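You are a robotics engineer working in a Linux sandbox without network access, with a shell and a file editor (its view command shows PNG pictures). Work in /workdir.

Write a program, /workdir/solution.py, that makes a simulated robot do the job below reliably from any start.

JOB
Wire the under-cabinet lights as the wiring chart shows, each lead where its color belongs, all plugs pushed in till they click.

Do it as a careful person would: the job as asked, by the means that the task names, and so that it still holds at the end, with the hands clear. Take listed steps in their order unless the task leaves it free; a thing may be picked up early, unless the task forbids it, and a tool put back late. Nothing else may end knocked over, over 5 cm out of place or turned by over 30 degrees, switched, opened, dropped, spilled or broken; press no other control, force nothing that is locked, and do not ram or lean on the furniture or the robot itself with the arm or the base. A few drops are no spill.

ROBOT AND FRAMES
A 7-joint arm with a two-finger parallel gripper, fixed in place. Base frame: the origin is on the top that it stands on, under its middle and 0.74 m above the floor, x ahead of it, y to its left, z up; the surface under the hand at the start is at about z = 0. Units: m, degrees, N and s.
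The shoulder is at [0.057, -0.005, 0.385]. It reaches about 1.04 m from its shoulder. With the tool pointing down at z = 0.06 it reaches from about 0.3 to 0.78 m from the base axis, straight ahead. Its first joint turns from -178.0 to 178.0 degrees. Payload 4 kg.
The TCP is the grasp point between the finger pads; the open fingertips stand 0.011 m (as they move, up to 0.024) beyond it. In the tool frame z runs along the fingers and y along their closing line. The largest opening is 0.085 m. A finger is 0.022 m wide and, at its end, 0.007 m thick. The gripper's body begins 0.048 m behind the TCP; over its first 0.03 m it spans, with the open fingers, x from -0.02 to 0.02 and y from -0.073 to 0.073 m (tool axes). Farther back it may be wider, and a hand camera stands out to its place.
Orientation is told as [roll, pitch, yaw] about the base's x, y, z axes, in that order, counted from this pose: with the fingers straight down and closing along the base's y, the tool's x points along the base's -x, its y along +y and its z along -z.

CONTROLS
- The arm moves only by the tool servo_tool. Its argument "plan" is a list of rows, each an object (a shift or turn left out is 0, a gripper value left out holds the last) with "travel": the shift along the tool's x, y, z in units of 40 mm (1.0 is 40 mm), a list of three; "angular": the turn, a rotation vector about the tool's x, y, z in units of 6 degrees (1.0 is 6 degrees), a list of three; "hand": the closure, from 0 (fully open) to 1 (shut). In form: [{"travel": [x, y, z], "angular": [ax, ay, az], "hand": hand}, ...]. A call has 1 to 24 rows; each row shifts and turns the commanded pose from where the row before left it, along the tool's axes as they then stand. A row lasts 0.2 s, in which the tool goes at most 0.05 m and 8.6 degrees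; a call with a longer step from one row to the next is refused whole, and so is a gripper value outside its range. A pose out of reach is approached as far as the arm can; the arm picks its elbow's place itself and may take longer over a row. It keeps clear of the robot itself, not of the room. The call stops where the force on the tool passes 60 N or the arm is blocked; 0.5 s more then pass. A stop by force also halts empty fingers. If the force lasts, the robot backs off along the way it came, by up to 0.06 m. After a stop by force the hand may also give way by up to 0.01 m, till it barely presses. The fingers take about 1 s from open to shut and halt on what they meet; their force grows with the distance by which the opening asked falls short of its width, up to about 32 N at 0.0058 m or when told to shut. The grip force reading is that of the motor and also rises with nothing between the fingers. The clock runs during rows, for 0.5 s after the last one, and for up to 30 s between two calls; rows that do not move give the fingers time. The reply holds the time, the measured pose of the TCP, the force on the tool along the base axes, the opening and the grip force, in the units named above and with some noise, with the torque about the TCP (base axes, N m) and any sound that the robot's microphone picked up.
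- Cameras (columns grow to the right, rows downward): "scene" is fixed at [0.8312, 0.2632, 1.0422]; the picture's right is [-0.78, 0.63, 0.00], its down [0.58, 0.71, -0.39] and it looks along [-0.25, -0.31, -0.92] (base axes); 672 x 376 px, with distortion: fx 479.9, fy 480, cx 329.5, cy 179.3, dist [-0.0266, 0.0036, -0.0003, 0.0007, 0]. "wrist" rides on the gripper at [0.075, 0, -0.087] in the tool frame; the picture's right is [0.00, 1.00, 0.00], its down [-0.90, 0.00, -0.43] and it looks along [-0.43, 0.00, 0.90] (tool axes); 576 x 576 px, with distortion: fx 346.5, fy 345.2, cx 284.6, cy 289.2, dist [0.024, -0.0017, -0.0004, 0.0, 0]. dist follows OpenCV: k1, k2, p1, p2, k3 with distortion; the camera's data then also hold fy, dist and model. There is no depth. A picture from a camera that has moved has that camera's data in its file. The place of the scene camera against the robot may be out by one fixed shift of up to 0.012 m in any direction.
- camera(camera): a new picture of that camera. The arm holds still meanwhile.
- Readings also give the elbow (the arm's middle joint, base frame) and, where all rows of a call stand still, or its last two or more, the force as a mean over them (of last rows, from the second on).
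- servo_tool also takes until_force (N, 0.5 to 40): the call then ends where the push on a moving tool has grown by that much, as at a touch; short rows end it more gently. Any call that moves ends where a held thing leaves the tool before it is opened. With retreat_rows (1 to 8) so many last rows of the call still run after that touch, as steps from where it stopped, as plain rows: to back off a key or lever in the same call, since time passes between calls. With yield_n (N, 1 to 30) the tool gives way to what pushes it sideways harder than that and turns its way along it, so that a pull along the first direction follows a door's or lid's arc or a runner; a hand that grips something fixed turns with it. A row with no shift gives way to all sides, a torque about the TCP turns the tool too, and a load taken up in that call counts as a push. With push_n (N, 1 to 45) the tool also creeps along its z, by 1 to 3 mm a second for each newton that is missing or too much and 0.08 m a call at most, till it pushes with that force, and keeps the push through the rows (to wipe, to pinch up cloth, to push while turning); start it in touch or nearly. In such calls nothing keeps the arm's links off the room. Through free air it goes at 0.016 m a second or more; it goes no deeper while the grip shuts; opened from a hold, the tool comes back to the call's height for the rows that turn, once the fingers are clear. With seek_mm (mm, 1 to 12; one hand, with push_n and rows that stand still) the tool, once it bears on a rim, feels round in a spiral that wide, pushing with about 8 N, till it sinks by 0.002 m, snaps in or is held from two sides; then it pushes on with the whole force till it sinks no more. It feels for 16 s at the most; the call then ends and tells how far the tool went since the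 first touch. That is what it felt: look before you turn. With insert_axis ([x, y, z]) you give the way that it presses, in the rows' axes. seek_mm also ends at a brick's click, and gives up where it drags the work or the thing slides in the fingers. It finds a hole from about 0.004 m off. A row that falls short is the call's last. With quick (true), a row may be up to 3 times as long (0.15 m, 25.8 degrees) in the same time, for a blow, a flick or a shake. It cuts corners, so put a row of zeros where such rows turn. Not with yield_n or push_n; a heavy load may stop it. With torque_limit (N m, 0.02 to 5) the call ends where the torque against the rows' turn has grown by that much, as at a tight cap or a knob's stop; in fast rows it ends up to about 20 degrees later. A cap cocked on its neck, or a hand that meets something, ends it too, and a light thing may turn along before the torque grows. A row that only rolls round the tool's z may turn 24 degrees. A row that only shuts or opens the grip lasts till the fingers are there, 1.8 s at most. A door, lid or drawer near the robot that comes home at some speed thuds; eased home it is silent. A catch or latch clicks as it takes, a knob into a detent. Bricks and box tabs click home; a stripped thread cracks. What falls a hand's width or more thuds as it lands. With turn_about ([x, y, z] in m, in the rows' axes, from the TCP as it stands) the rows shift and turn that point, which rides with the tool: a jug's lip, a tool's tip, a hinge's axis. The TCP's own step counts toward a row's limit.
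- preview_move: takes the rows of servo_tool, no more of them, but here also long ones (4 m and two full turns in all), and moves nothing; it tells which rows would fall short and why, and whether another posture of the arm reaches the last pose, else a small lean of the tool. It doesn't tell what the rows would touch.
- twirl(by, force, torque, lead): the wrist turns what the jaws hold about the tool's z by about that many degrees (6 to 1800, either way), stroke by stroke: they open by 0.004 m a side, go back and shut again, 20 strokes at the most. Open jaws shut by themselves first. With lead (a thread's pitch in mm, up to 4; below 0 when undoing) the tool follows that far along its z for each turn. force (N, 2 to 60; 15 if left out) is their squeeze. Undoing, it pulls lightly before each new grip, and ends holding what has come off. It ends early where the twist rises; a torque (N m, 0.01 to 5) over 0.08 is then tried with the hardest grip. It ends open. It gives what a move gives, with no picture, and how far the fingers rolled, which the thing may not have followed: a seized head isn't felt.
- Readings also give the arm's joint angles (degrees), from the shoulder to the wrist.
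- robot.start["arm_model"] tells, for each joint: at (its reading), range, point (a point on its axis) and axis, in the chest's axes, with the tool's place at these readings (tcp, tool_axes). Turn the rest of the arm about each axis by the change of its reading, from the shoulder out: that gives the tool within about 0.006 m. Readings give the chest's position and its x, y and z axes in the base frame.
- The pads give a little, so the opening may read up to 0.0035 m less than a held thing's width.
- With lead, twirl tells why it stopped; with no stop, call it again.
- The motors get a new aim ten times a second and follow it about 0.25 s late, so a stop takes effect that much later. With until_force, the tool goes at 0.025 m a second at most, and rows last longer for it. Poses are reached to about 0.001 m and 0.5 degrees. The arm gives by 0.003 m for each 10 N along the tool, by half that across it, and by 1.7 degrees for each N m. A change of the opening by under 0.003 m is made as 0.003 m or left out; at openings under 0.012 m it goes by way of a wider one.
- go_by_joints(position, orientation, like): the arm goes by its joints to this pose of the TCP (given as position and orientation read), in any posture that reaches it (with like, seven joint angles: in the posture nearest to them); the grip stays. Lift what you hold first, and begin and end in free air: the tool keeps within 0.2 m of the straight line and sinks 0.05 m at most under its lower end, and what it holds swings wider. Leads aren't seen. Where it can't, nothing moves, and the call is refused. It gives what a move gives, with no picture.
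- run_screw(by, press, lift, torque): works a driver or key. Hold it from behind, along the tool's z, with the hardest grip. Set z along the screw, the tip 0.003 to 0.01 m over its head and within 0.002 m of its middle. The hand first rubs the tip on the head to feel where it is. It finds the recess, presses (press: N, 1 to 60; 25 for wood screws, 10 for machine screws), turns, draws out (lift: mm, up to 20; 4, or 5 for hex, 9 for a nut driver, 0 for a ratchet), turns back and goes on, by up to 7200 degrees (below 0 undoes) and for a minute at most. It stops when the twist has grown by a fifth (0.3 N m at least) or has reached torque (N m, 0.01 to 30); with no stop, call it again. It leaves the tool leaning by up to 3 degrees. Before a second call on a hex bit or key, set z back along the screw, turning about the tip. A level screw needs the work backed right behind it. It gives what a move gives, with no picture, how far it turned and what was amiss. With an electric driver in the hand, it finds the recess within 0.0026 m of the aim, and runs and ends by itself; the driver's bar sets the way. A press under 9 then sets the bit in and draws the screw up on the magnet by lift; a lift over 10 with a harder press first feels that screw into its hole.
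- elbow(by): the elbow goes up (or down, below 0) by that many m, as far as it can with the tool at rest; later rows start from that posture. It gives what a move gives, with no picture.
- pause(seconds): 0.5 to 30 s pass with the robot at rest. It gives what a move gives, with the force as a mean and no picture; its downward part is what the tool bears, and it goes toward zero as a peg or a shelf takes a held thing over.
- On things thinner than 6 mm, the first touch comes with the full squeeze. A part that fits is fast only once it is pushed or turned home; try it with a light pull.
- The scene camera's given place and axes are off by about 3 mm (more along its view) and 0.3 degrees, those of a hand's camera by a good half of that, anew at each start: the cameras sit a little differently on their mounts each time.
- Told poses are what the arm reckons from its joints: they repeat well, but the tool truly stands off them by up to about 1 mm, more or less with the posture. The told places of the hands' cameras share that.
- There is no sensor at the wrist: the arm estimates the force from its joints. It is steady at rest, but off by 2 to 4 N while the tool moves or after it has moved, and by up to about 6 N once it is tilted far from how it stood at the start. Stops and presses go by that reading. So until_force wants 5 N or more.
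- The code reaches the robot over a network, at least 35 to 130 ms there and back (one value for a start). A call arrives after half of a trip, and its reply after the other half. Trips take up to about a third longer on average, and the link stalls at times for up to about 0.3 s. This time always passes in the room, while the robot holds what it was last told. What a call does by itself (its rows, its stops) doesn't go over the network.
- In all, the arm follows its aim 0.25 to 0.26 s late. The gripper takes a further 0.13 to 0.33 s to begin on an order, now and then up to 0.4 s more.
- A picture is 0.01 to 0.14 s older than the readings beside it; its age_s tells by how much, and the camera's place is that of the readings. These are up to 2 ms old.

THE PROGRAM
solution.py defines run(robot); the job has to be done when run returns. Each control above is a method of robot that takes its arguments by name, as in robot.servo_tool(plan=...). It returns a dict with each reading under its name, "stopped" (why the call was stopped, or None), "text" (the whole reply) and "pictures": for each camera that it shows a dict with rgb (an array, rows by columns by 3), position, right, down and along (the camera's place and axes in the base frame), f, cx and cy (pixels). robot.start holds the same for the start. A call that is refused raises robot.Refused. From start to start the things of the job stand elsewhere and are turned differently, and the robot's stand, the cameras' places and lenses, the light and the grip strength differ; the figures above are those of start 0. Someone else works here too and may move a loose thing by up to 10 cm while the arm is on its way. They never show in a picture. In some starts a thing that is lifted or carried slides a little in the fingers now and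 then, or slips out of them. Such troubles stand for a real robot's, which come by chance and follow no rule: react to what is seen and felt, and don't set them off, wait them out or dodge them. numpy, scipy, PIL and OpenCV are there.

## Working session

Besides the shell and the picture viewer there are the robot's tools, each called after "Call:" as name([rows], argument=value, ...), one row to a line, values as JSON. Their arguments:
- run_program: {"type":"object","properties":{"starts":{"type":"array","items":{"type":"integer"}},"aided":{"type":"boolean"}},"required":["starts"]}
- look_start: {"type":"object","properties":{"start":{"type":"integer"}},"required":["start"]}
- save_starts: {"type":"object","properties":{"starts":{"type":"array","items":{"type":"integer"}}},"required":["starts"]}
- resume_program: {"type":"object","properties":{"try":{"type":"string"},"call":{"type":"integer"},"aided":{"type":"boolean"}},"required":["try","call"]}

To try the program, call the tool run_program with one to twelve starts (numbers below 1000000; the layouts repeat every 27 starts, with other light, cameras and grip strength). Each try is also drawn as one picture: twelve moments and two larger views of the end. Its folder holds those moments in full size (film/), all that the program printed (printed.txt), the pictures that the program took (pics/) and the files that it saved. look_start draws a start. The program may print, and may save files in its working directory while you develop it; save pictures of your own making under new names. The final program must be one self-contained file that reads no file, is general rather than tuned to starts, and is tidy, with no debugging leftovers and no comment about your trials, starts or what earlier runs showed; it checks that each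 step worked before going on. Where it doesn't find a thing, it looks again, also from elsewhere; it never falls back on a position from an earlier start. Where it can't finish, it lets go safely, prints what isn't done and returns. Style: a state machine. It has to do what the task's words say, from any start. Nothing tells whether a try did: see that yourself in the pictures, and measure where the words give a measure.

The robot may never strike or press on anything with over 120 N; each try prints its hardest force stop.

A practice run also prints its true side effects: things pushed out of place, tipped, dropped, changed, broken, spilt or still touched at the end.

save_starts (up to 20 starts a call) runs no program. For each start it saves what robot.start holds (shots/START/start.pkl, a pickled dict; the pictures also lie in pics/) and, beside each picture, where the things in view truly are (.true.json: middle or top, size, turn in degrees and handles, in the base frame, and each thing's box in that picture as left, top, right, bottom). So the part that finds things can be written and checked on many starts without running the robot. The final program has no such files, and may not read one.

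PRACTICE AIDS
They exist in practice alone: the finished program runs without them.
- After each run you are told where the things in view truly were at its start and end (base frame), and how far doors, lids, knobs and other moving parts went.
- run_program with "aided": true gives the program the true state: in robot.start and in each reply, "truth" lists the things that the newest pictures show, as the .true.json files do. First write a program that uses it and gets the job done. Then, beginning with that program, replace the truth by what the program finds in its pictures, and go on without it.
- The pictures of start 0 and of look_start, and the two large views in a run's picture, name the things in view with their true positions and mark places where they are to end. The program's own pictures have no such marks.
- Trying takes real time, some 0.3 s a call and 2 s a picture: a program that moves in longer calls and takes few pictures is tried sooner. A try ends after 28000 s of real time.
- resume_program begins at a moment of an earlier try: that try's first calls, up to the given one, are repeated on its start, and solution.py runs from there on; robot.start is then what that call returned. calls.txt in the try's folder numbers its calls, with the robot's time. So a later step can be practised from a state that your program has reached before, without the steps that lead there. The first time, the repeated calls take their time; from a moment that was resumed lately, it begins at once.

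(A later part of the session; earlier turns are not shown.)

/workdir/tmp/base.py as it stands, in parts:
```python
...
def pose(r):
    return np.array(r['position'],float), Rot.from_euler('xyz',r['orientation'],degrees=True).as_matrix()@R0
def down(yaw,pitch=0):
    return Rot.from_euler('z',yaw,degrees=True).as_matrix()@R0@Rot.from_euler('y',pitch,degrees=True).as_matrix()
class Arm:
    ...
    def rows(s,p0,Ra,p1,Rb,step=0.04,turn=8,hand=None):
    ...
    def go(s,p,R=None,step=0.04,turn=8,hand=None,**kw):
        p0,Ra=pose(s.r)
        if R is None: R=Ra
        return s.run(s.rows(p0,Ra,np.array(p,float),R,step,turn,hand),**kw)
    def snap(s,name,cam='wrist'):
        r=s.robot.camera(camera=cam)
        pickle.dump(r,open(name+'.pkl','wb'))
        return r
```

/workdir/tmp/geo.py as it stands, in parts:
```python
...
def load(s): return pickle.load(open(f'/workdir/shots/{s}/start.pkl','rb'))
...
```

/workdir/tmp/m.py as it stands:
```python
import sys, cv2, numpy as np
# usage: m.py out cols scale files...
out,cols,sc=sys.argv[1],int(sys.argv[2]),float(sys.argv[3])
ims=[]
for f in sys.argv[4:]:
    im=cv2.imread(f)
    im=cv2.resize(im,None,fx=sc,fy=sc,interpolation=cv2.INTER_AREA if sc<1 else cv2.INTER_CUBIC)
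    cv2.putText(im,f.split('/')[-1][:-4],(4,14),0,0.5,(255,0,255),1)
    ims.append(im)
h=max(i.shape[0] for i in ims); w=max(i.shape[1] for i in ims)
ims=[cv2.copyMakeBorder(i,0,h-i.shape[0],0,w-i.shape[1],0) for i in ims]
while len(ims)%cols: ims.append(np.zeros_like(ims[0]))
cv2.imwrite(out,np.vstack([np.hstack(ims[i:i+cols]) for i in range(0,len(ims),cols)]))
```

View /workdir/tmp/a.png

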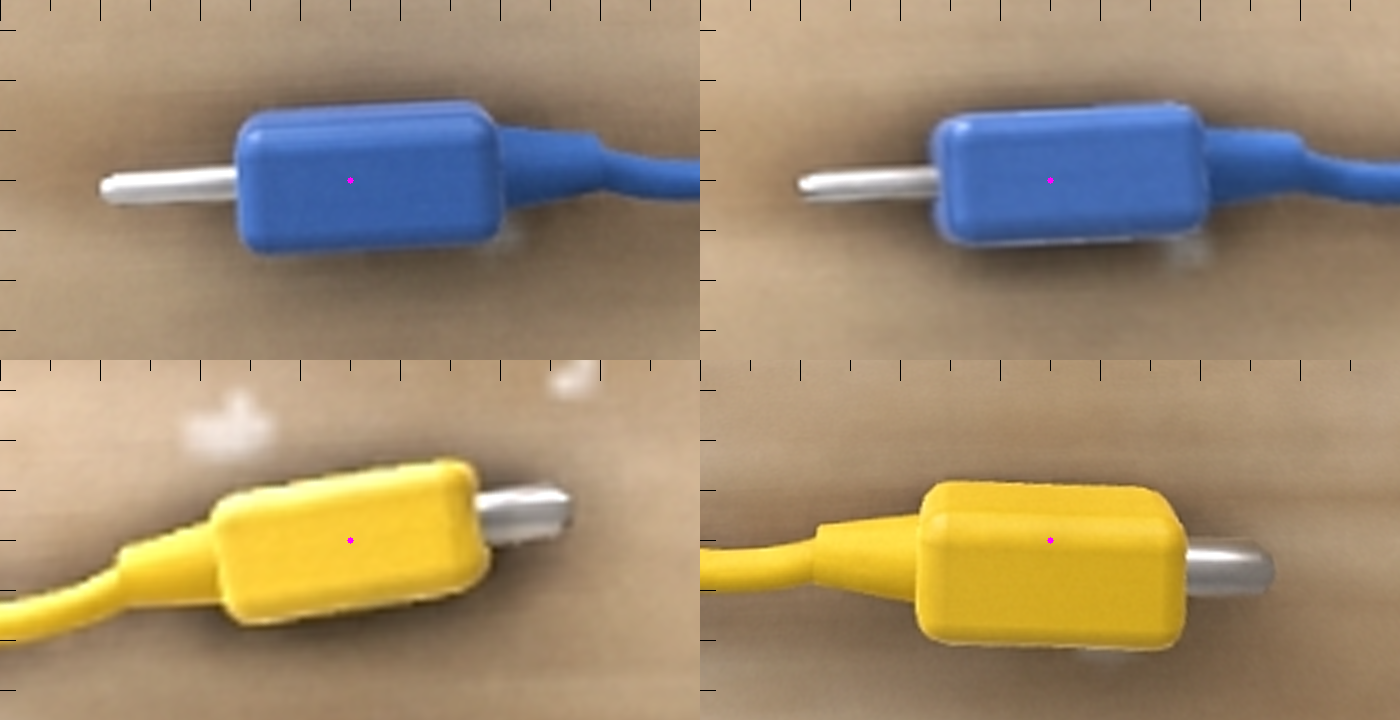

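```bash
cd /workdir; python3 -c "
import pickle; print(pickle.load(open('tmp/b0.pkl','rb')))"; cat tmp/base.py > solution.py; cat >> solution.py <<'E'
def show(tag,r): print(tag,r['t'],r['position'],r['orientation'],'F',r['wrist_force'],r['wrist_torque'],r['opening'],r['gripper_force'],r['stopped'],[l for l in r['text'].split('\n') if l.split(':')[0] not in ('t','position','orientation','wrist_force','wrist_torque','opening','gripper_force','joint angles','elbow','chest position','chest axes',"joints allow a turn about the tool's z of")])
def run(robot):
    a=Arm(robot)
    u=np.array([-0.7072,0.707,0]);n=np.array([0.707,0.7072,0]);O=np.array([0.4733,-0.0831,0])
    O=np.array([0.4335,-0.0433,0])-0.0563*u
    print(O)
    d=np.radians(-38); dv=np.array([np.cos(d),np.sin(d),0]); c=np.array([0.454,0.023,0])
    g=c-0.001*dv
    show('hover',a.go(g+[0,0,0.07],down(-38),hand=0.65)); a.snap('hover')
    show('hover',a.go(g+[0,0,0.035],down(-38))); a.snap('hover2')
    show('touch',a.go(g+[0,0,0.015],down(-38),step=0.002,until_force=6))
    p,R=pose(a.r)
    show('up',a.go(p+[0,0,0.003],down(-38))); a.snap('pre')
    show('close',a.run([{'hand':1.0}])); a.snap('closed')
    p,R=pose(a.r)
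    show('lift',a.go(p+[0,0,0.05],down(-38))); a.snap('lift')
    z=p[2]-0.0065+0.032
    S=O+0.12*u
    show('front',a.go(S+0.05*n+[0,0,z+0.01],down(-135))); a.snap('front'); a.snap('sc','scene')
    show('front',a.go(S+0.028*n+[0,0,z],down(-135)));
    show('front',a.go(S+0.028*n+[0,0,z],down(-135))); a.snap('front2')
    for i in range(10):
        show('in',a.run([{'travel':[-0.05,0,0]}]))
        show('   p',robot.pause(seconds=0.5))
        if i in (2,5,9): a.snap(f'in{i}')
        if np.linalg.norm(a.r['wrist_force'])>35: break
    a.snap('sc','scene')
E
```

```text
(array([-0.00019908, -0.00174928, -0.00170827,  0.00142939,  0.00299332,
       -0.00207847]), array([ 0.47424475, -0.08408717,  0.03204025]), array([-0.70722154,  0.706992  , -0.        ]), array([0.706992  , 0.70722154, 0.        ]))
```

```bash
cd /workdir; python3 - <<'E'
s=open('solution.py').read()
s=s.replace("O=np.array([0.4335,-0.0433,0])-0.0563*u","O=np.array([0.47424,-0.08409,0])")
open('solution.py','w').write(s)
E
```

```text
(no output)
```

Call:
run_program(starts=[0])

```text
start 0: the program ran to its end; ended at 33 s after 41 calls; force stops 0; side effects: light first a is still touched; picture: runs/006_start0/film.png
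truly, at the start (base frame, m): black lead middle [0.592, -0.154, 0.003]; black plug middle [0.715, -0.265, 0.007], turned -156.0 degrees; black plug middle [0.468, -0.042, 0.007], turned -163.0 degrees; blue lead middle [0.651, -0.14, 0.003]; blue plug middle [0.778, -0.252, 0.007], turned -171.0 degrees; blue plug middle [0.525, -0.028, 0.007], turned -180.0 degrees; red lead middle [0.769, -0.143, 0.003]; red plug middle [0.873, -0.274, 0.007], turned -172.0 degrees; red plug middle [0.666, -0.012, 0.007], turned -161.0 degrees; yellow lead middle [0.319, 0.12, 0.003]; yellow plug middle [0.454, 0.023, 0.007], turned 78.0 degrees; yellow plug middle [0.184, 0.218, 0.007], turned 73.0 degrees; yellow lead middle [0.447, 0.236, 0.003]; yellow plug middle [0.573, 0.127, 0.007], turned 73.0 degrees; yellow plug middle [0.32, 0.344, 0.007], turned 69.0 degrees; yellow lead middle [0.402, 0.193, 0.003]
truly, at the end (base frame, m): black lead middle [0.592, -0.154, 0.003]; black plug middle [0.715, -0.265, 0.007], turned -156.0 degrees; black plug middle [0.468, -0.042, 0.007], turned -163.0 degrees; blue lead middle [0.651, -0.14, 0.003]; blue plug middle [0.778, -0.252, 0.007], turned -171.0 degrees; blue plug middle [0.525, -0.028, 0.007], turned -180.0 degrees; red lead middle [0.769, -0.143, 0.003]; red plug middle [0.873, -0.274, 0.007], turned -172.0 degrees; red plug middle [0.666, -0.012, 0.007], turned -161.0 degrees; yellow lead middle [0.384, 0.133, 0.01]; yellow plug middle [0.401, 0.013, 0.032], turned 30.0 degrees; yellow plug middle [0.248, 0.206, 0.007], turned 67.0 degrees; yellow lead middle [0.447, 0.236, 0.003]; yellow plug middle [0.573, 0.127, 0.007], turned 73.0 degrees; yellow plug middle [0.32, 0.344, 0.007], turned 69.0 degrees; yellow lead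 middle [0.402, 0.193, 0.003]
, -1.3, 0.4] [0.16, 0.02, 0.01] 0.0133 31.7 None []
   p 15.8 [0.4087, 0.0196, 0.0504] [0.1, -0.4, -134.9] F [0.1, -1.3, 0.3] [0.17, 0.03, 0.02] 0.0133 32.3 None ['mean force: [0.02, -1.3, 0.33]']
in 16.6 [0.4067, 0.0176, 0.0508] [0.0, -0.4, -134.9] F [1.2, -0.2, -0.8] [0.03, 0.25, -0.01] 0.0133 32.3 None []
   p 17.7 [0.4068, 0.0177, 0.0507] [0.1, -0.4, -134.9] F [1.4, -0.3, -0.9] [0.04, 0.27, -0.01] 0.0133 31.3 None ['mean force: [1.35, -0.22, -0.75]']
in 18.4 [0.4056, 0.0164, 0.0509] [0.1, -0.4, -134.9] F [1.5, 0.1, 0.6] [-0.01, 0.25, -0.02] 0.0133 32.0 None []
   p 19.5 [0.4056, 0.0164, 0.0507] [0.1, -0.4, -134.9] F [1.2, -0.2, 0.2] [0.01, 0.13, -0.04] 0.0129 31.6 None ['mean force: [1.14, -0.3, 0.18]']
in 20.4 [0.4046, 0.0157, 0.0514] [0.0, -0.3, -134.8] F [1.7, 2.2, 0.8] [0.11, 0.14, -0.04] 0.0129 31.9 None []
   p 21.4 [0.4045, 0.0156, 0.0514] [0.0, -0.3, -134.9] F [1.8, 2.6, 0.7] [0.06, 0.17, -0.04] 0.0129 31.7 None ['mean force: [1.77, 2.38, 0.73]']
in 22.2 [0.4042, 0.0153, 0.0515] [0.0, -0.1, -134.8] F [2.4, 3.6, 0.0] [0.11, 0.12, -0.04] 0.0129 31.8 None []
   p 23.3 [0.4041, 0.0152, 0.0515] [0.0, -0.1, -134.8] F [2.4, 3.7, -0.2] [0.13, 0.13, -0.03] 0.0129 31.4 None ['mean force: [2.34, 3.64, -0.16]']
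in 24.0 [0.4037, 0.0143, 0.0513] [0.2, 0.1, -134.8] F [4.0, 4.2, -0.6] [0.17, 0.27, 0.0] 0.0129 32.0 None []
   p 25.1 [0.4037, 0.0143, 0.0513] [0.2, 0.1, -134.8] F [4.0, 4.2, -0.6] [0.18, 0.26, 0.0] 0.0129 31.4 None ['mean force: [4.05, 4.2, -0.6]']
in 25.9 [0.4033, 0.014, 0.0514] [0.2, 0.3, -134.7] F [5.7, 5.9, -1.1] [0.24, 0.34, -0.01] 0.0129 32.1 None []
   p 27.0 [0.4033, 0.014, 0.0514] [0.2, 0.3, -134.7] F [5.8, 5.8, -1.1] [0.23, 0.33, -0.01] 0.0129 32.1 None ['mean force: [5.85, 5.86, -1.1]']
in 27.8 [0.4024, 0.0131, 0.0518] [0.2, 0.4, -134.7] F [6.6, 8.3, 1.5] [0.23, 0.33, -0.02] 0.0129 32.0 None []
   p 28.9 [0.4024, 0.0131, 0.0518] [0.2, 0.4, -134.7] F [6.6, 8.1, 1.3] [0.27, 0.33, -0.03] 0.0129 31.5 None ['mean force: [6.6, 8.15, 1.43]']
in 29.6 [0.4022, 0.0128, 0.0518] [0.2, 0.5, -134.6] F [7.3, 9.1, 1.2] [0.21, 0.22, -0.08] 0.0129 31.2 None []
   p 30.7 [0.4022, 0.0128, 0.0518] [0.2, 0.5, -134.6] F [7.2, 9.2, 1.1] [0.22, 0.18, -0.07] 0.0129 31.7 None ['mean force: [7.35, 9.24, 1.22]']
in 31.5 [0.4014, 0.0123, 0.0518] [0.2, 0.8, -134.6] F [8.7, 11.4, 0.9] [0.27, 0.25, -0.14] 0.0129 32.0 None []
   p 32.5 [0.4014, 0.0123, 0.0518] [0.2, 0.8, -134.6] F [8.6, 11.4, 0.9] [0.24, 0.22, -0.17] 0.0129 31.8 None ['mean force: [8.66, 11.42, 0.89]']
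```

```bash
cd /workdir; head -12 runs/006_start0/printed.txt; python3 tmp/m.py tmp/a.png 4 0.8 $(ls runs/006_start0/pics/*.png | tail -12)
```

```text
[ 0.4742 -0.0841  0.    ]
hover 2.3 [0.4522, 0.0235, 0.0702] [-0.3, 0.1, -37.8] F [0.2, -1.7, -0.2] [0.22, 0.03, 0.05] 0.03 0.1 None []
hover 3.3 [0.4539, 0.0237, 0.0354] [0.2, 0.0, -38.3] F [1.8, -1.6, -0.7] [0.18, 0.25, -0.01] 0.03 0.0 None []
STOP stopped in row 9: the force on the tool changed by as much as was asked; the commanded pose now lies on the row's line, as far along as the tool got
touch 5.7 [0.4546, 0.0235, 0.0234] [0.2, 0.0, -38.3] F [0.8, -1.6, 0.9] [0.1, 0.1, 0.15] 0.03 0.5 stopped in row 9: the force on the tool changed by as much as was asked; the commanded pose now lies on the row's line, as far along as the tool got ["stopped in row 9: the force on the tool changed by as much as was asked; the commanded pose now lies on the row's line, as far along as the tool got"]
up 6.5 [0.4541, 0.0235, 0.0259] [0.2, 0.0, -37.8] F [1.1, -2.7, -0.6] [0.3, 0.24, -0.1] 0.03 0.1 None []
close 7.9 [0.4543, 0.0236, 0.0259] [-0.3, 0.0, -37.8] F [1.1, -2.9, -0.5] [0.49, 0.25, -0.15] 0.0133 31.6 None ['mean force: [1.13, -2.88, -0.53]']
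lift 9.0 [0.4532, 0.0234, 0.0765] [0.2, 0.0, -37.8] F [0.5, -2.1, -1.3] [0.26, 0.19, -0.03] 0.0133 32.0 None []
front 12.2 [0.4256, 0.0362, 0.0606] [-0.1, 0.1, -134.8] F [-0.2, -1.6, 0.5] [0.27, 0.12, 0.19] 0.0133 31.8 None []
front 13.2 [0.4086, 0.0202, 0.052] [0.0, 0.2, -135.4] F [1.0, -0.6, 0.3] [0.27, 0.22, -0.09] 0.0133 32.0 None []
front 13.9 [0.4098, 0.0208, 0.0505] [0.1, -0.3, -134.9] F [-0.1, -0.9, 0.2] [0.19, -0.05, 0.08] 0.0133 31.8 None []
in 14.8 [0.4086, 0.0195, 0.0504] [0.0, -0.4, -134.9] F [-0.1, -1.3, 0.4] [0.16, 0.02, 0.01] 0.0133 31.7 None []
```

View /workdir/tmp/a.png

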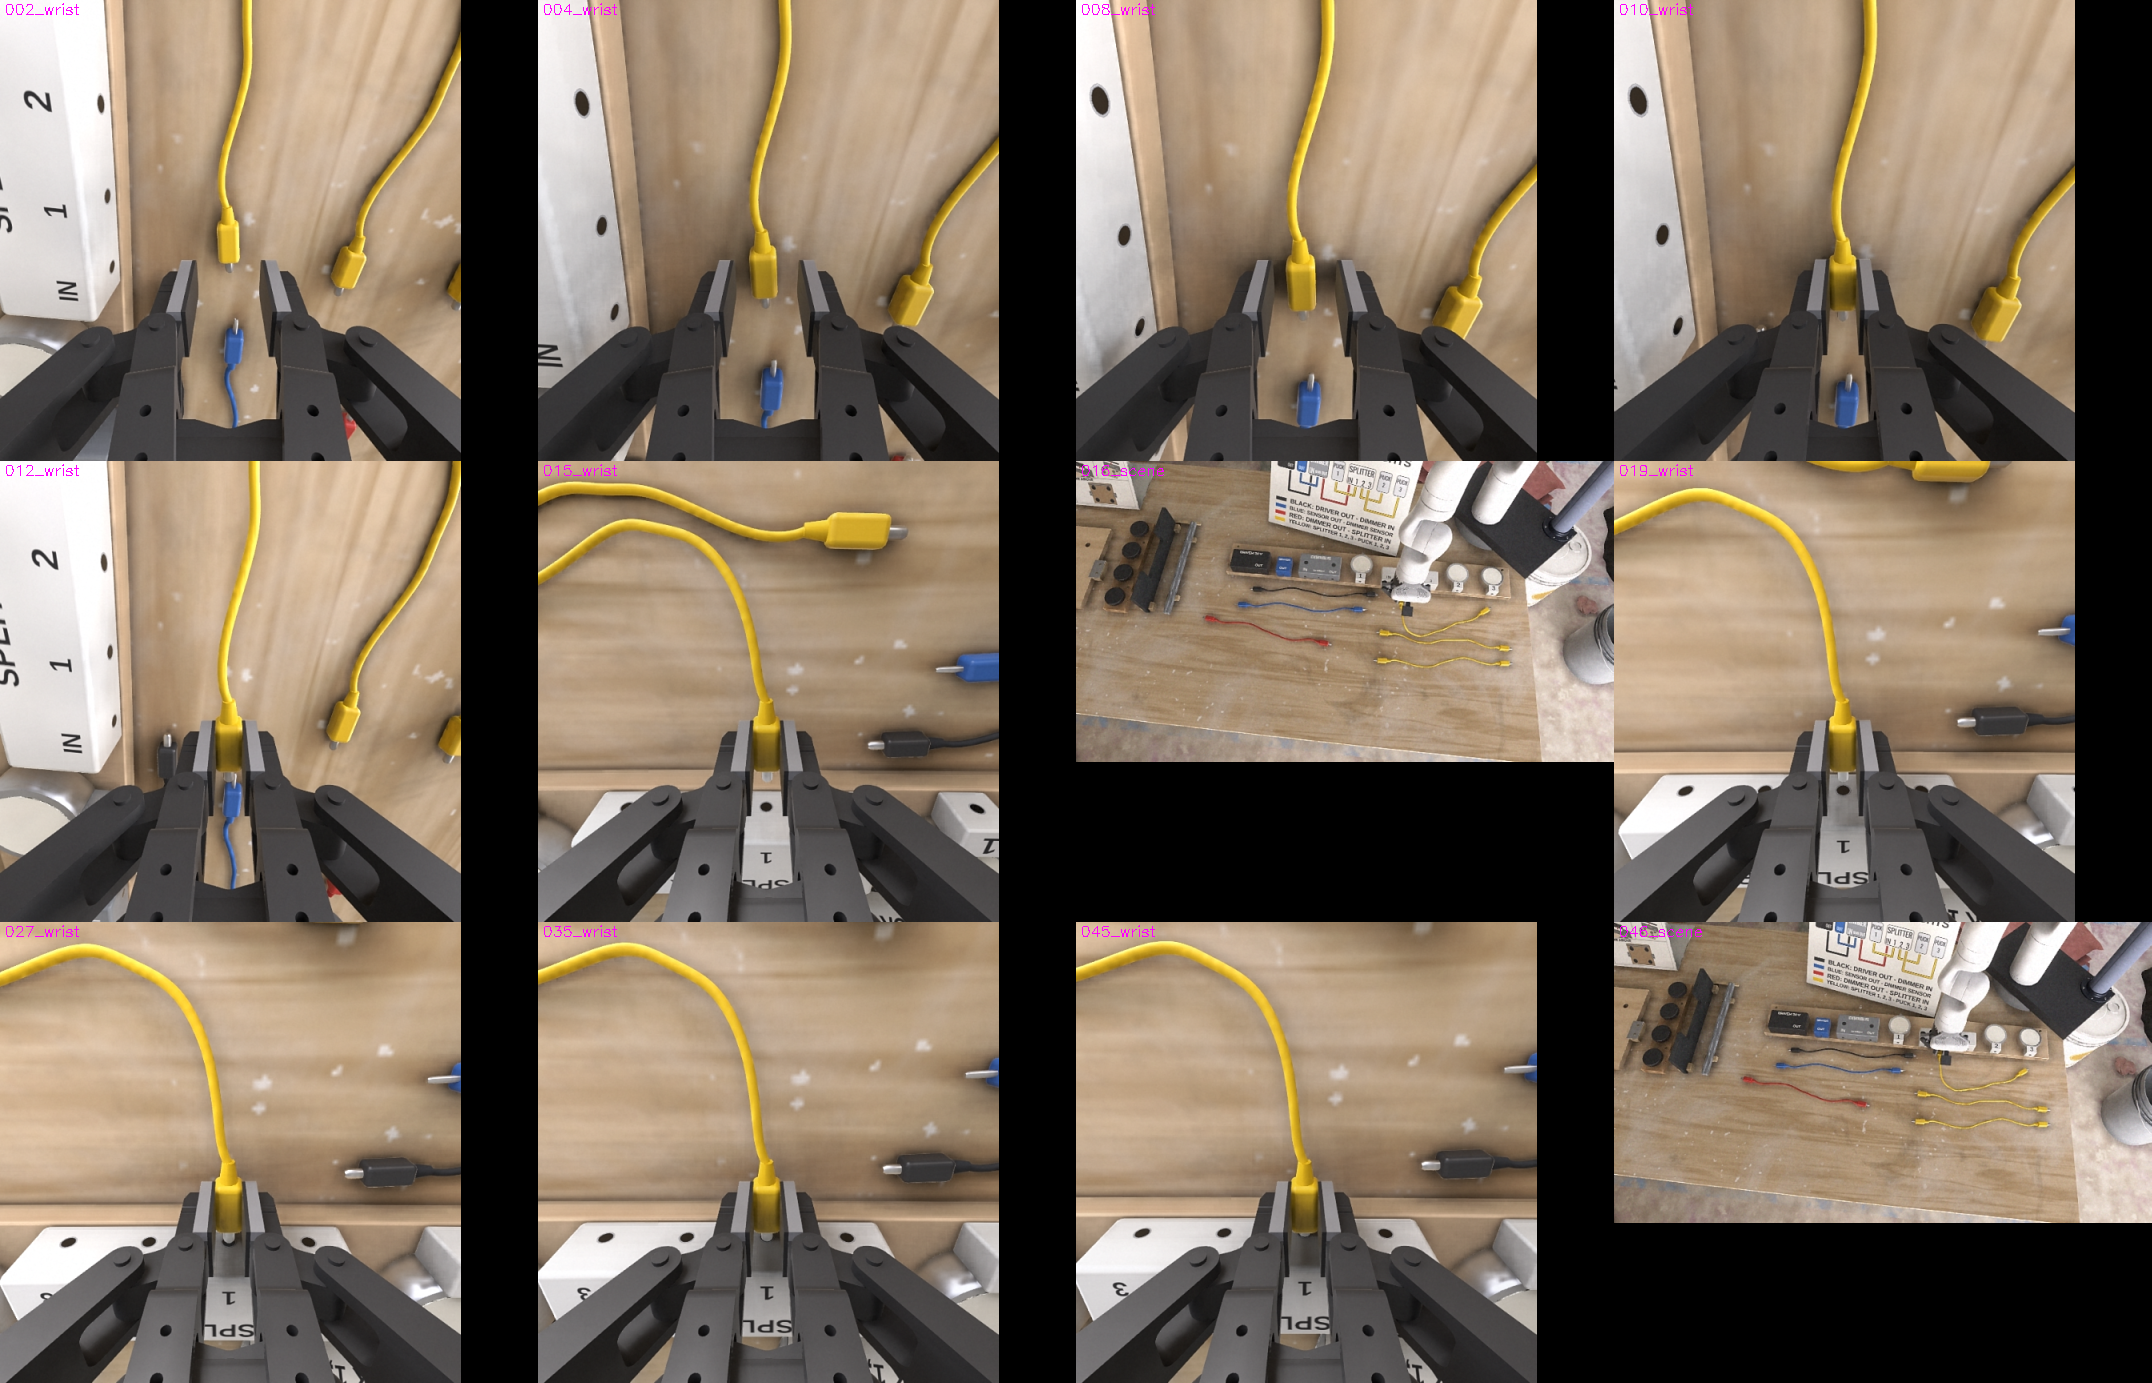

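```bash
cd /workdir; cat >> tmp/base.py <<'E'
def show(tag,r): print(tag,r['t'],r['position'],r['orientation'],'F',r['wrist_force'],r['wrist_torque'],r['opening'],r['gripper_force'],[l for l in r['text'].split('\n') if l.split(':')[0] not in ('t','position','orientation','wrist_force','wrist_torque','opening','gripper_force','joint angles','elbow','chest position','chest axes',"joints allow a turn about the tool's z of")],[k for k in r if k not in ('stopped','text','t','position','orientation','wrist_force','wrist_torque','opening','gripper_force','joint angles','elbow','chest position','chest axes','pictures',"joints allow a turn about the tool's z of")])
E
cat tmp/base.py > solution.py; cat >> solution.py <<'E'
def run(robot):
    a=Arm(robot)
    u=np.array([-0.7072,0.707,0]);n=np.array([0.707,0.7072,0]);O=np.array([0.47424,-0.08409,0])
    for i in range(10):
        show('in',a.run([{'travel':[-0.04,0,0]}]))
        print('   n=',(pose(a.r)[0]-O)@n,'Fn',np.array(a.r['wrist_force'])@n)
        if np.linalg.norm(a.r['wrist_force'])>35: break
    a.snap('in')
    show('open',a.run([{'hand':0.7}]))
    a.snap('open')
    p,R=pose(a.r)
    show('up',a.go(p+[0,0,0.05]+0.01*n)); a.snap('up')
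    for d in [[0.05,0,0],[0,0,0],[0.05,0,0],[0,0.05,0],[0,0,0],[0,0.05,0],[0,0,0.05],[0,0,0],[0,0,0.05],[0.01,0,0],[0.01,0,0],[0.01,0,0],[0.01,0,0]]:
        p,R=pose(a.r); a.run([{'travel':d}]); print(np.array(d)*40, R.T@(pose(a.r)[0]-p)*1000)
    a.snap('sc','scene')
E
```

```text
(no output)
```

Call:
resume_program(try="runs/006_start0", call=41)

```text
start 0: the program ran to its end; ended at 54 s after 29 calls; force stops 1, the hardest at 60 N; side effects: none; picture: runs/007_start0/film.png
truly, at the start (base frame, m): black lead middle [0.592, -0.154, 0.003]; black plug middle [0.715, -0.265, 0.007], turned -156.0 degrees; black plug middle [0.468, -0.042, 0.007], turned -163.0 degrees; blue lead middle [0.651, -0.14, 0.003]; blue plug middle [0.778, -0.252, 0.007], turned -171.0 degrees; blue plug middle [0.525, -0.028, 0.007], turned -180.0 degrees; red lead middle [0.769, -0.143, 0.003]; red plug middle [0.873, -0.274, 0.007], turned -172.0 degrees; red plug middle [0.666, -0.012, 0.007], turned -161.0 degrees; yellow lead middle [0.319, 0.12, 0.003]; yellow plug middle [0.454, 0.023, 0.007], turned 78.0 degrees; yellow plug middle [0.184, 0.218, 0.007], turned 73.0 degrees; yellow lead middle [0.447, 0.236, 0.003]; yellow plug middle [0.573, 0.127, 0.007], turned 73.0 degrees; yellow plug middle [0.32, 0.344, 0.007], turned 69.0 degrees; yellow lead middle [0.402, 0.193, 0.003]
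truly, at the end (base frame, m): black lead middle [0.592, -0.154, 0.003]; black plug middle [0.715, -0.265, 0.007], turned -156.0 degrees; black plug middle [0.468, -0.042, 0.007], turned -163.0 degrees; blue lead middle [0.651, -0.14, 0.003]; blue plug middle [0.778, -0.252, 0.007], turned -171.0 degrees; blue plug middle [0.525, -0.028, 0.007], turned -180.0 degrees; red lead middle [0.769, -0.143, 0.003]; red plug middle [0.873, -0.274, 0.007], turned -172.0 degrees; red plug middle [0.666, -0.012, 0.007], turned -161.0 degrees; yellow lead middle [0.383, 0.131, 0.011]; yellow plug middle [0.398, 0.01, 0.033], turned 34.0 degrees; yellow plug middle [0.248, 0.206, 0.007], turned 68.0 degrees; yellow lead middle [0.447, 0.236, 0.003]; yellow plug middle [0.573, 0.127, 0.007], turned 73.0 degrees; yellow plug middle [0.32, 0.344, 0.007], turned 69.0 degrees; yellow lead middle [0.402, 0.193, 0.003]
00003 Fn 16.19296
in 34.2 [0.3985, 0.0093, 0.0516] [0.1, 0.5, -134.7] F [6.9, 10.9, 1.1] [0.08, 0.24, -0.21] 0.0129 31.6 ['heard: snap'] ['heard']
   n= 0.012497228000000025 Fn 12.586780000000001
in 35.0 [0.3984, 0.0093, 0.0516] [0.2, 0.7, -134.6] F [8.4, 13.2, 1.2] [0.07, 0.23, -0.23] 0.0129 32.3 [] []
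   n= 0.012426527999999997 Fn 15.27384
in 35.8 [0.3984, 0.0093, 0.0517] [0.2, 0.8, -134.6] F [9.2, 14.5, 0.8] [0.1, 0.23, -0.27] 0.0129 31.6 [] []
   n= 0.012426527999999997 Fn 16.7588
in 36.5 [0.3984, 0.0092, 0.0517] [0.2, 1.0, -134.5] F [11.0, 17.2, 0.2] [0.14, 0.24, -0.26] 0.0129 31.9 [] []
   n= 0.012355807999999996 Fn 19.940839999999998
in 37.3 [0.3983, 0.0092, 0.0518] [0.3, 1.1, -134.5] F [12.8, 17.4, -0.5] [0.17, 0.18, -0.22] 0.0129 31.9 [] []
   n= 0.012285108000000003 Fn 21.35488
in 38.1 [0.3982, 0.0092, 0.0518] [0.3, 1.4, -134.4] F [14.4, 20.1, -0.9] [0.23, 0.16, -0.23] 0.0129 32.1 [] []
   n= 0.01221440800000001 Fn 24.39552
in 38.9 [0.3982, 0.0091, 0.0519] [0.4, 1.6, -134.4] F [15.9, 22.8, -1.4] [0.26, 0.15, -0.25] 0.0133 31.4 [] []
   n= 0.012143688000000008 Fn 27.365460000000002
in 39.6 [0.3981, 0.0091, 0.052] [0.4, 1.7, -134.4] F [16.4, 24.3, -2.0] [0.28, 0.1, -0.26] 0.0133 31.7 [] []
   n= 0.012072988000000015 Fn 28.77976
in 40.4 [0.3981, 0.009, 0.052] [0.4, 2.0, -134.3] F [18.2, 27.3, -2.5] [0.32, 0.11, -0.28] 0.0133 32.0 [] []
   n= 0.012002268000000012 Fn 32.17396
open 42.2 [0.3981, 0.0092, 0.052] [0.3, 1.9, -134.4] F [1.3, 0.2, 1.0] [0.15, 0.25, 0.01] 0.0258 0.1 ['mean force: [1.6, 0.61, 1.04]'] ['mean force']
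STOP stopped in row 2: the force on the tool passed its limit at 60 N (the readings are from after the stop); the commanded pose is now the measured one
up 43.4 [0.3974, 0.0074, 0.0722] [0.2, -0.1, -134.6] F [0.4, -1.5, -0.1] [0.22, 0.11, -0.23] 0.0258 0.1 ['stops so far: 1, the hardest at 60 N', 'stopped in row 2: the force on the tool passed its limit at 60 N (the readings are from after the stop); the commanded pose is now the measured one'] ['stops so far', 'stopped in row 2']
[2. 0. 0.] [ 1.2024 -0.062  -0.1023]
[0 0 0] [-0.0712  0.0702  0.0001]
[2. 0. 0.] [ 2.8996 -0.0506  0.0999]
[0. 2. 0.] [0.1296 1.6978 0.103 ]
[0 0 0] [-0.1404 -0.1424 -0.0002]
[0. 2. 0.] [0.4075 2.4071 0.0042]
[0. 0. 2.] [-1.4152  0.1272  2.5002]
[0 0 0] [ 0.2815  0.1437 -0.2002]
[0. 0. 2.] [0.2106 0.2106 1.7004]
[0.4 0.  0. ] [ 1.1333 -0.2753  0.1995]
[0.4 0.  0. ] [-0.2116 -0.0722 -0.0001]
[0.4 0.  0. ] [0. 0. 0.]
[0.4 0.  0. ] [ 1.1313  0.0082 -0.2   ]
```

```bash
cd /workdir; head -4 runs/007_start0/printed.txt; ls runs/007_start0/pics runs/007_start0/film; python3 tmp/m.py tmp/a.png 3 1 $(ls runs/007_start0/pics/*.png | tail -4) runs/007_start0/film/1[01]*
```

```text
in 33.5 [0.401, 0.0122, 0.0517] [0.2, 0.9, -134.5] F [9.6, 13.3, 0.7] [0.32, 0.29, -0.18] 0.0129 31.8 [] []
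   n= 0.01631560800000003 Fn 16.19296
in 34.2 [0.3985, 0.0093, 0.0516] [0.1, 0.5, -134.7] F [6.9, 10.9, 1.1] [0.08, 0.24, -0.21] 0.0129 31.6 ['heard: snap'] ['heard']
   n= 0.012497228000000025 Fn 12.586780000000001
runs/007_start0/film:
00_0s.png
01_6s.png
02_12s.png
03_18s.png
04_23s.png
05_29s.png
06_33s.png
07_38s.png
08_43s.png
09_49s.png
10_54s.png
11_54s.png

runs/007_start0/pics:
047_scene.json
047_scene.png
059_wrist.json
059_wrist.png
061_wrist.json
061_wrist.png
064_wrist.json
064_wrist.png
079_scene.json
079_scene.png
```

View /workdir/tmp/a.png

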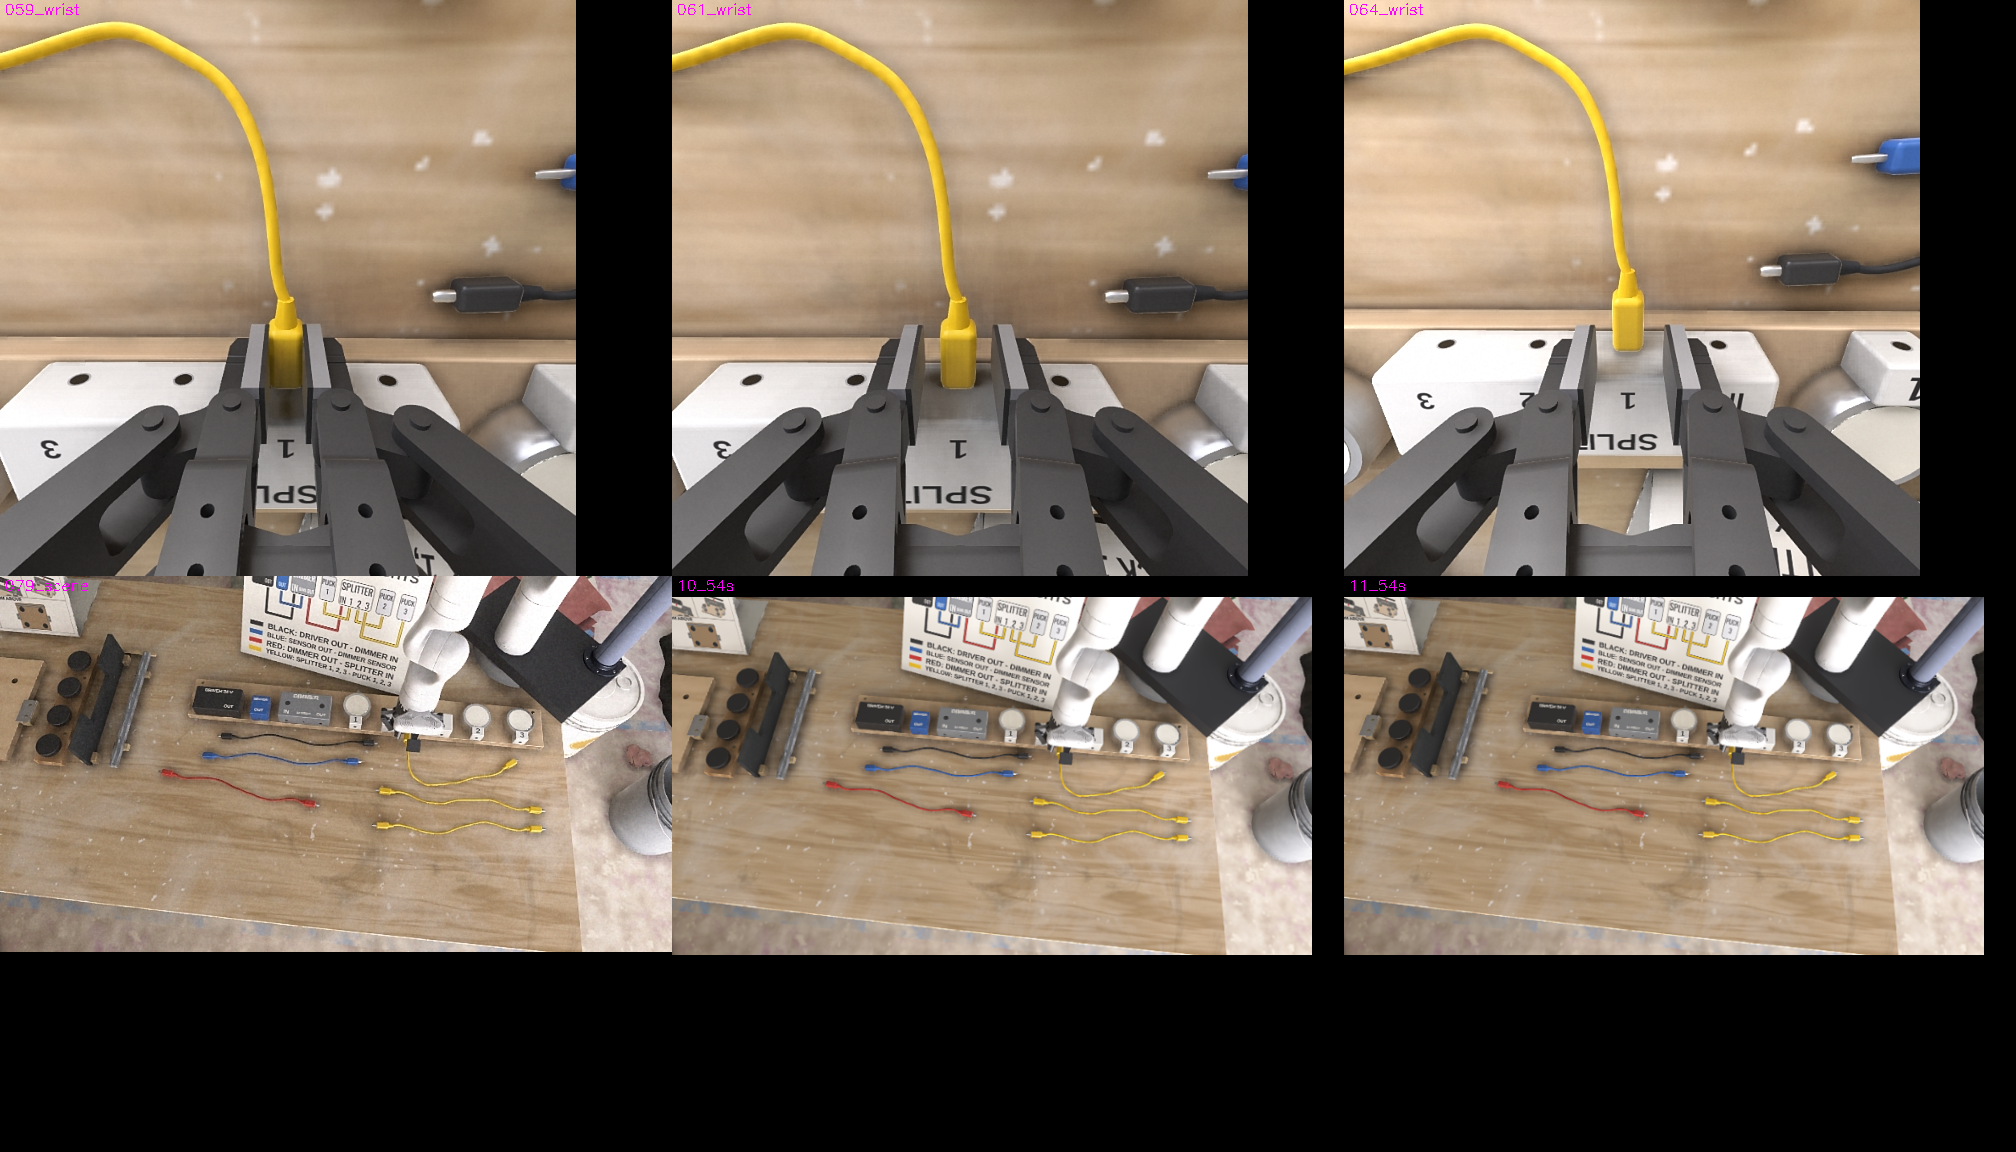

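View /workdir/runs/007_start0/film.png

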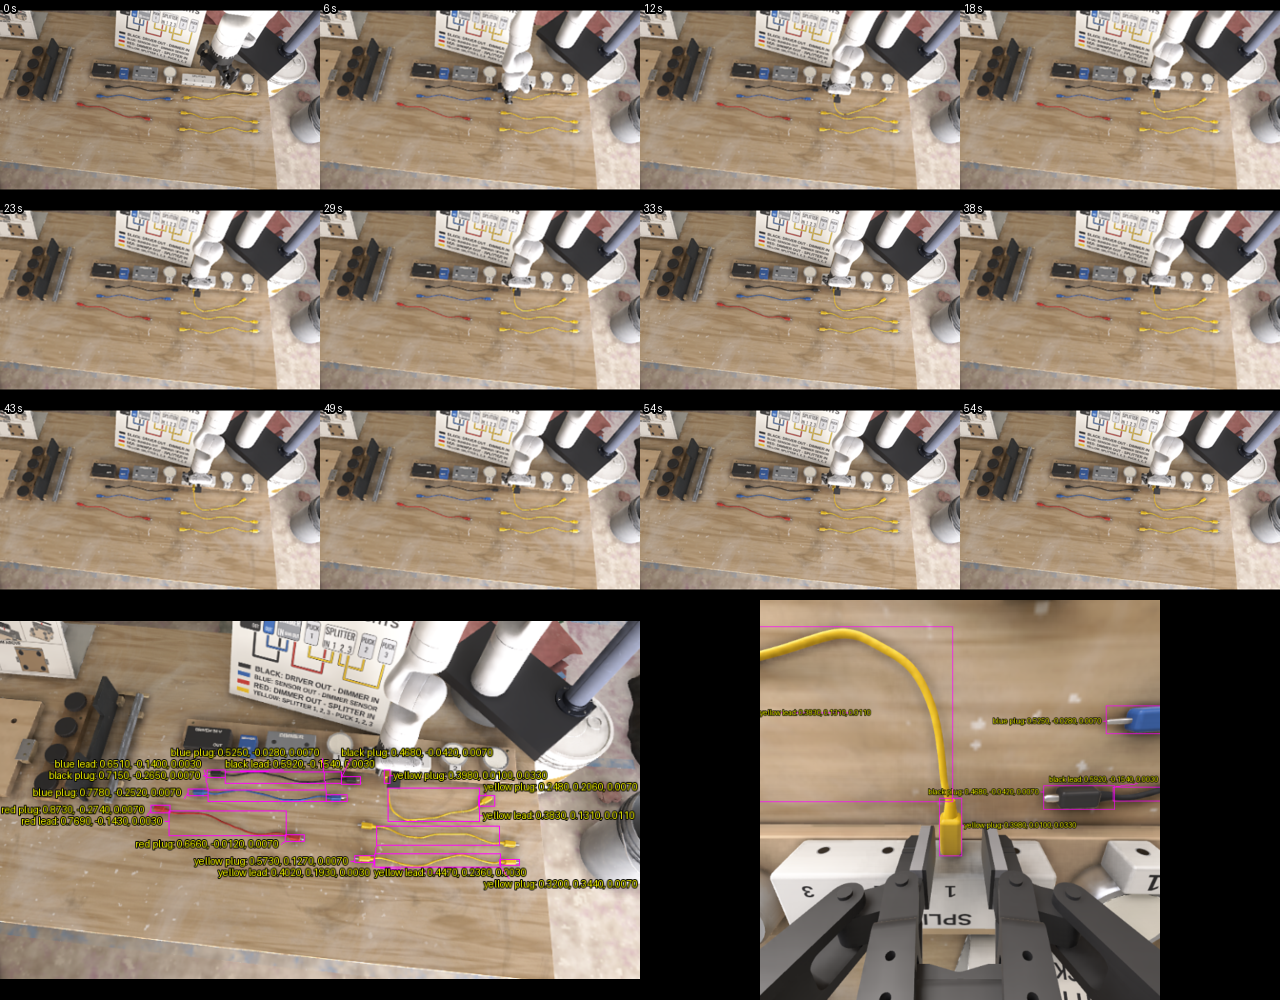

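```bash
cd /workdir; cat runs/006_start0/calls.txt | head -20 | tr '\n' ';'; cat tmp/base.py > solution.py; cat >> solution.py <<'E'
def run(robot):
    a=Arm(robot)
    u=np.array([-0.7072,0.707,0]);n=np.array([0.707,0.7072,0]);O=np.array([0.47424,-0.08409,0]); Z=np.array([0,0,1.])
    S=O+0.12*u
    R=down(-135)
    cmd=np.array([0.4098,0.0210,0.0508])
    def go(p,**kw):
        nonlocal cmd
        r=a.run(a.rows(cmd,R,p,R,step=kw.pop('step',0.04)),**kw)
        if r['stopped']:
            d=(p-cmd)/np.linalg.norm(p-cmd); cmd=cmd+d*((pose(r)[0]-cmd)@d)
        else: cmd=p
        return r
    def B(p): return np.array([(p-S)@u,(p-S)@n,p[2]])*1000
    for du,dz in [(0,0),(1,0),(2,0),(3,0),(-1,0),(-2,0),(-3,0),(0,1),(0,2),(0,3),(0,-1),(0,-2),(0,-3),(4,0),(0,4)]:
        T=S+du*0.001*u+(0.0514+dz*0.001)*Z
        go(T+0.028*n); p0=B(pose(a.r)[0])
        r=go(T+0.012*n,step=0.002,until_force=7)
        F=np.array(r['wrist_force'])
        print(du,dz,p0,B(pose(r)[0]),np.array([F@u,F@n,F[2]]),r.get('heard'),r['t'])
        if du==3 or dz==3 or dz==-3: a.snap(f's{du}{dz}')
    T=S+0.0514*Z
    go(T+0.028*n)
    r=go(T-0.01*n,step=0.002,until_force=25); show('in',r); print(B(pose(r)[0]),B(cmd))
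    show('p',robot.pause(seconds=1))
    show('open',a.run([{'hand':0.7}]))
    show('up',go(cmd+0.005*n+0.05*Z)); print(B(pose(a.r)[0]),B(cmd))
E
```

```text
1 2.3 s servo_tool;2 2.4 s camera;3 3.3 s servo_tool;4 3.4 s camera;5 5.7 s servo_tool;6 6.5 s servo_tool;7 6.6 s camera;8 7.9 s servo_tool;9 8.0 s camera;10 9.0 s servo_tool;11 9.1 s camera;12 12.2 s servo_tool;13 12.3 s camera;14 12.4 s camera;15 13.2 s servo_tool;16 13.9 s servo_tool;17 14.0 s camera;18 14.8 s servo_tool;19 15.8 s pause;20 16.6 s servo_tool;
```

Call:
resume_program(try="runs/006_start0", call=17)

```text
start 0: the program ran to its end; ended at 63 s after 38 calls; force stops 0; side effects: none; picture: runs/008_start0/film.png
truly, at the start (base frame, m): black lead middle [0.592, -0.154, 0.003]; black plug middle [0.715, -0.265, 0.007], turned -156.0 degrees; black plug middle [0.468, -0.042, 0.007], turned -163.0 degrees; blue lead middle [0.651, -0.14, 0.003]; blue plug middle [0.778, -0.252, 0.007], turned -171.0 degrees; blue plug middle [0.525, -0.028, 0.007], turned -180.0 degrees; red lead middle [0.769, -0.143, 0.003]; red plug middle [0.873, -0.274, 0.007], turned -172.0 degrees; red plug middle [0.666, -0.012, 0.007], turned -161.0 degrees; yellow lead middle [0.319, 0.12, 0.003]; yellow plug middle [0.454, 0.023, 0.007], turned 78.0 degrees; yellow plug middle [0.184, 0.218, 0.007], turned 73.0 degrees; yellow lead middle [0.447, 0.236, 0.003]; yellow plug middle [0.573, 0.127, 0.007], turned 73.0 degrees; yellow plug middle [0.32, 0.344, 0.007], turned 69.0 degrees; yellow lead middle [0.402, 0.193, 0.003]
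truly, at the end (base frame, m): black lead middle [0.592, -0.154, 0.003]; black plug middle [0.715, -0.265, 0.007], turned -156.0 degrees; black plug middle [0.468, -0.042, 0.007], turned -163.0 degrees; blue lead middle [0.651, -0.14, 0.003]; blue plug middle [0.778, -0.252, 0.007], turned -171.0 degrees; blue plug middle [0.525, -0.028, 0.007], turned -180.0 degrees; red lead middle [0.769, -0.143, 0.003]; red plug middle [0.873, -0.274, 0.007], turned -172.0 degrees; red plug middle [0.666, -0.012, 0.007], turned -161.0 degrees; yellow lead middle [0.384, 0.13, 0.011]; yellow plug middle [0.398, 0.01, 0.033], turned 32.0 degrees; yellow plug middle [0.249, 0.206, 0.007], turned 65.0 degrees; yellow lead middle [0.447, 0.236, 0.003]; yellow plug middle [0.573, 0.127, 0.007], turned 73.0 degrees; yellow plug middle [0.32, 0.344, 0.007], turned 69.0 degrees; yellow lead middle [0.402, 0.193, 0.003]
   ] [-1.3435  0.3534 -1.5   ] None 38.4
STOP stopped in row 7: the force on the tool changed by as much as was asked; the commanded pose now lies on the row's line, as far along as the tool got
0 3 [ 0.2973 27.9121 54.7   ] [-0.2676 21.9724 52.9   ] [-0.8487  1.4141 -2.9   ] None 41.1
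STOP stopped in row 6: the force on the tool changed by as much as was asked; the commanded pose now lies on the row's line, as far along as the tool got
0 -1 [-0.1975 26.8514 50.7   ] [-0.2675 21.5481 51.8   ] [-2.0505 -0.3538  3.    ] None 43.7
STOP stopped in row 7: the force on the tool changed by as much as was asked; the commanded pose now lies on the row's line, as far along as the tool got
0 -2 [ 0.2266 27.4171 49.2   ] [-0.4089 21.1238 51.4   ] [-0.5659  1.2727  4.3   ] None 46.4
STOP stopped in row 6: the force on the tool changed by as much as was asked; the commanded pose now lies on the row's line, as far along as the tool got
0 -3 [-0.0563 28.2656 48.6   ] [-0.8332 21.8309 49.    ] [-1.6969 -0.8488  0.6   ] None 49.0
STOP stopped in row 6: the force on the tool changed by as much as was asked; the commanded pose now lies on the row's line, as far along as the tool got
4 0 [ 4.3278 27.842  50.9   ] [ 3.9751 21.8316 51.6   ] [-0.9194  0.9191  0.3   ] None 51.7
STOP stopped in row 7: the force on the tool changed by as much as was asked; the commanded pose now lies on the row's line, as far along as the tool got
0 4 [ 0.4387 28.195  55.5   ] [-0.3383 21.9017 56.    ] [-1.1314  0.5655 -0.2   ] None 54.4
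STOP stopped in row 17: the force on the tool changed by as much as was asked; the commanded pose now lies on the row's line, as far along as the tool got
in 59.3 [0.3982, 0.009, 0.052] [0.3, 1.5, -134.6] F [2.1, 0.0, -0.7] [0.15, 0.28, -0.03] 0.0129 31.8 ['heard: snap', "stopped in row 17: the force on the tool changed by as much as was asked; the commanded pose now lies on the row's line, as far along as the tool got"] ['heard', 'stopped in row 17']
[-0.4076 12.073  52.    ] [ 0.    12.073 51.4  ]
p 60.9 [0.3982, 0.009, 0.052] [0.3, 1.5, -134.6] F [1.9, 0.0, -0.5] [0.14, 0.29, -0.02] 0.0129 32.6 ['mean force: [2.05, -0.01, -0.59]'] ['mean force']
open 62.2 [0.3982, 0.009, 0.0519] [0.3, 1.5, -134.6] F [1.3, -0.8, -0.8] [0.16, 0.26, -0.01] 0.0258 0.1 ['mean force: [1.53, -0.46, -0.61]'] ['mean force']
up 63.2 [0.4005, 0.0115, 0.1026] [0.4, 1.5, -134.6] F [1.0, -3.1, -0.2] [0.45, 0.11, -0.02] 0.0258 0.0 [] []
[ -0.2666  15.4671 102.6   ] [ -0.      17.0729 101.4   ]
```

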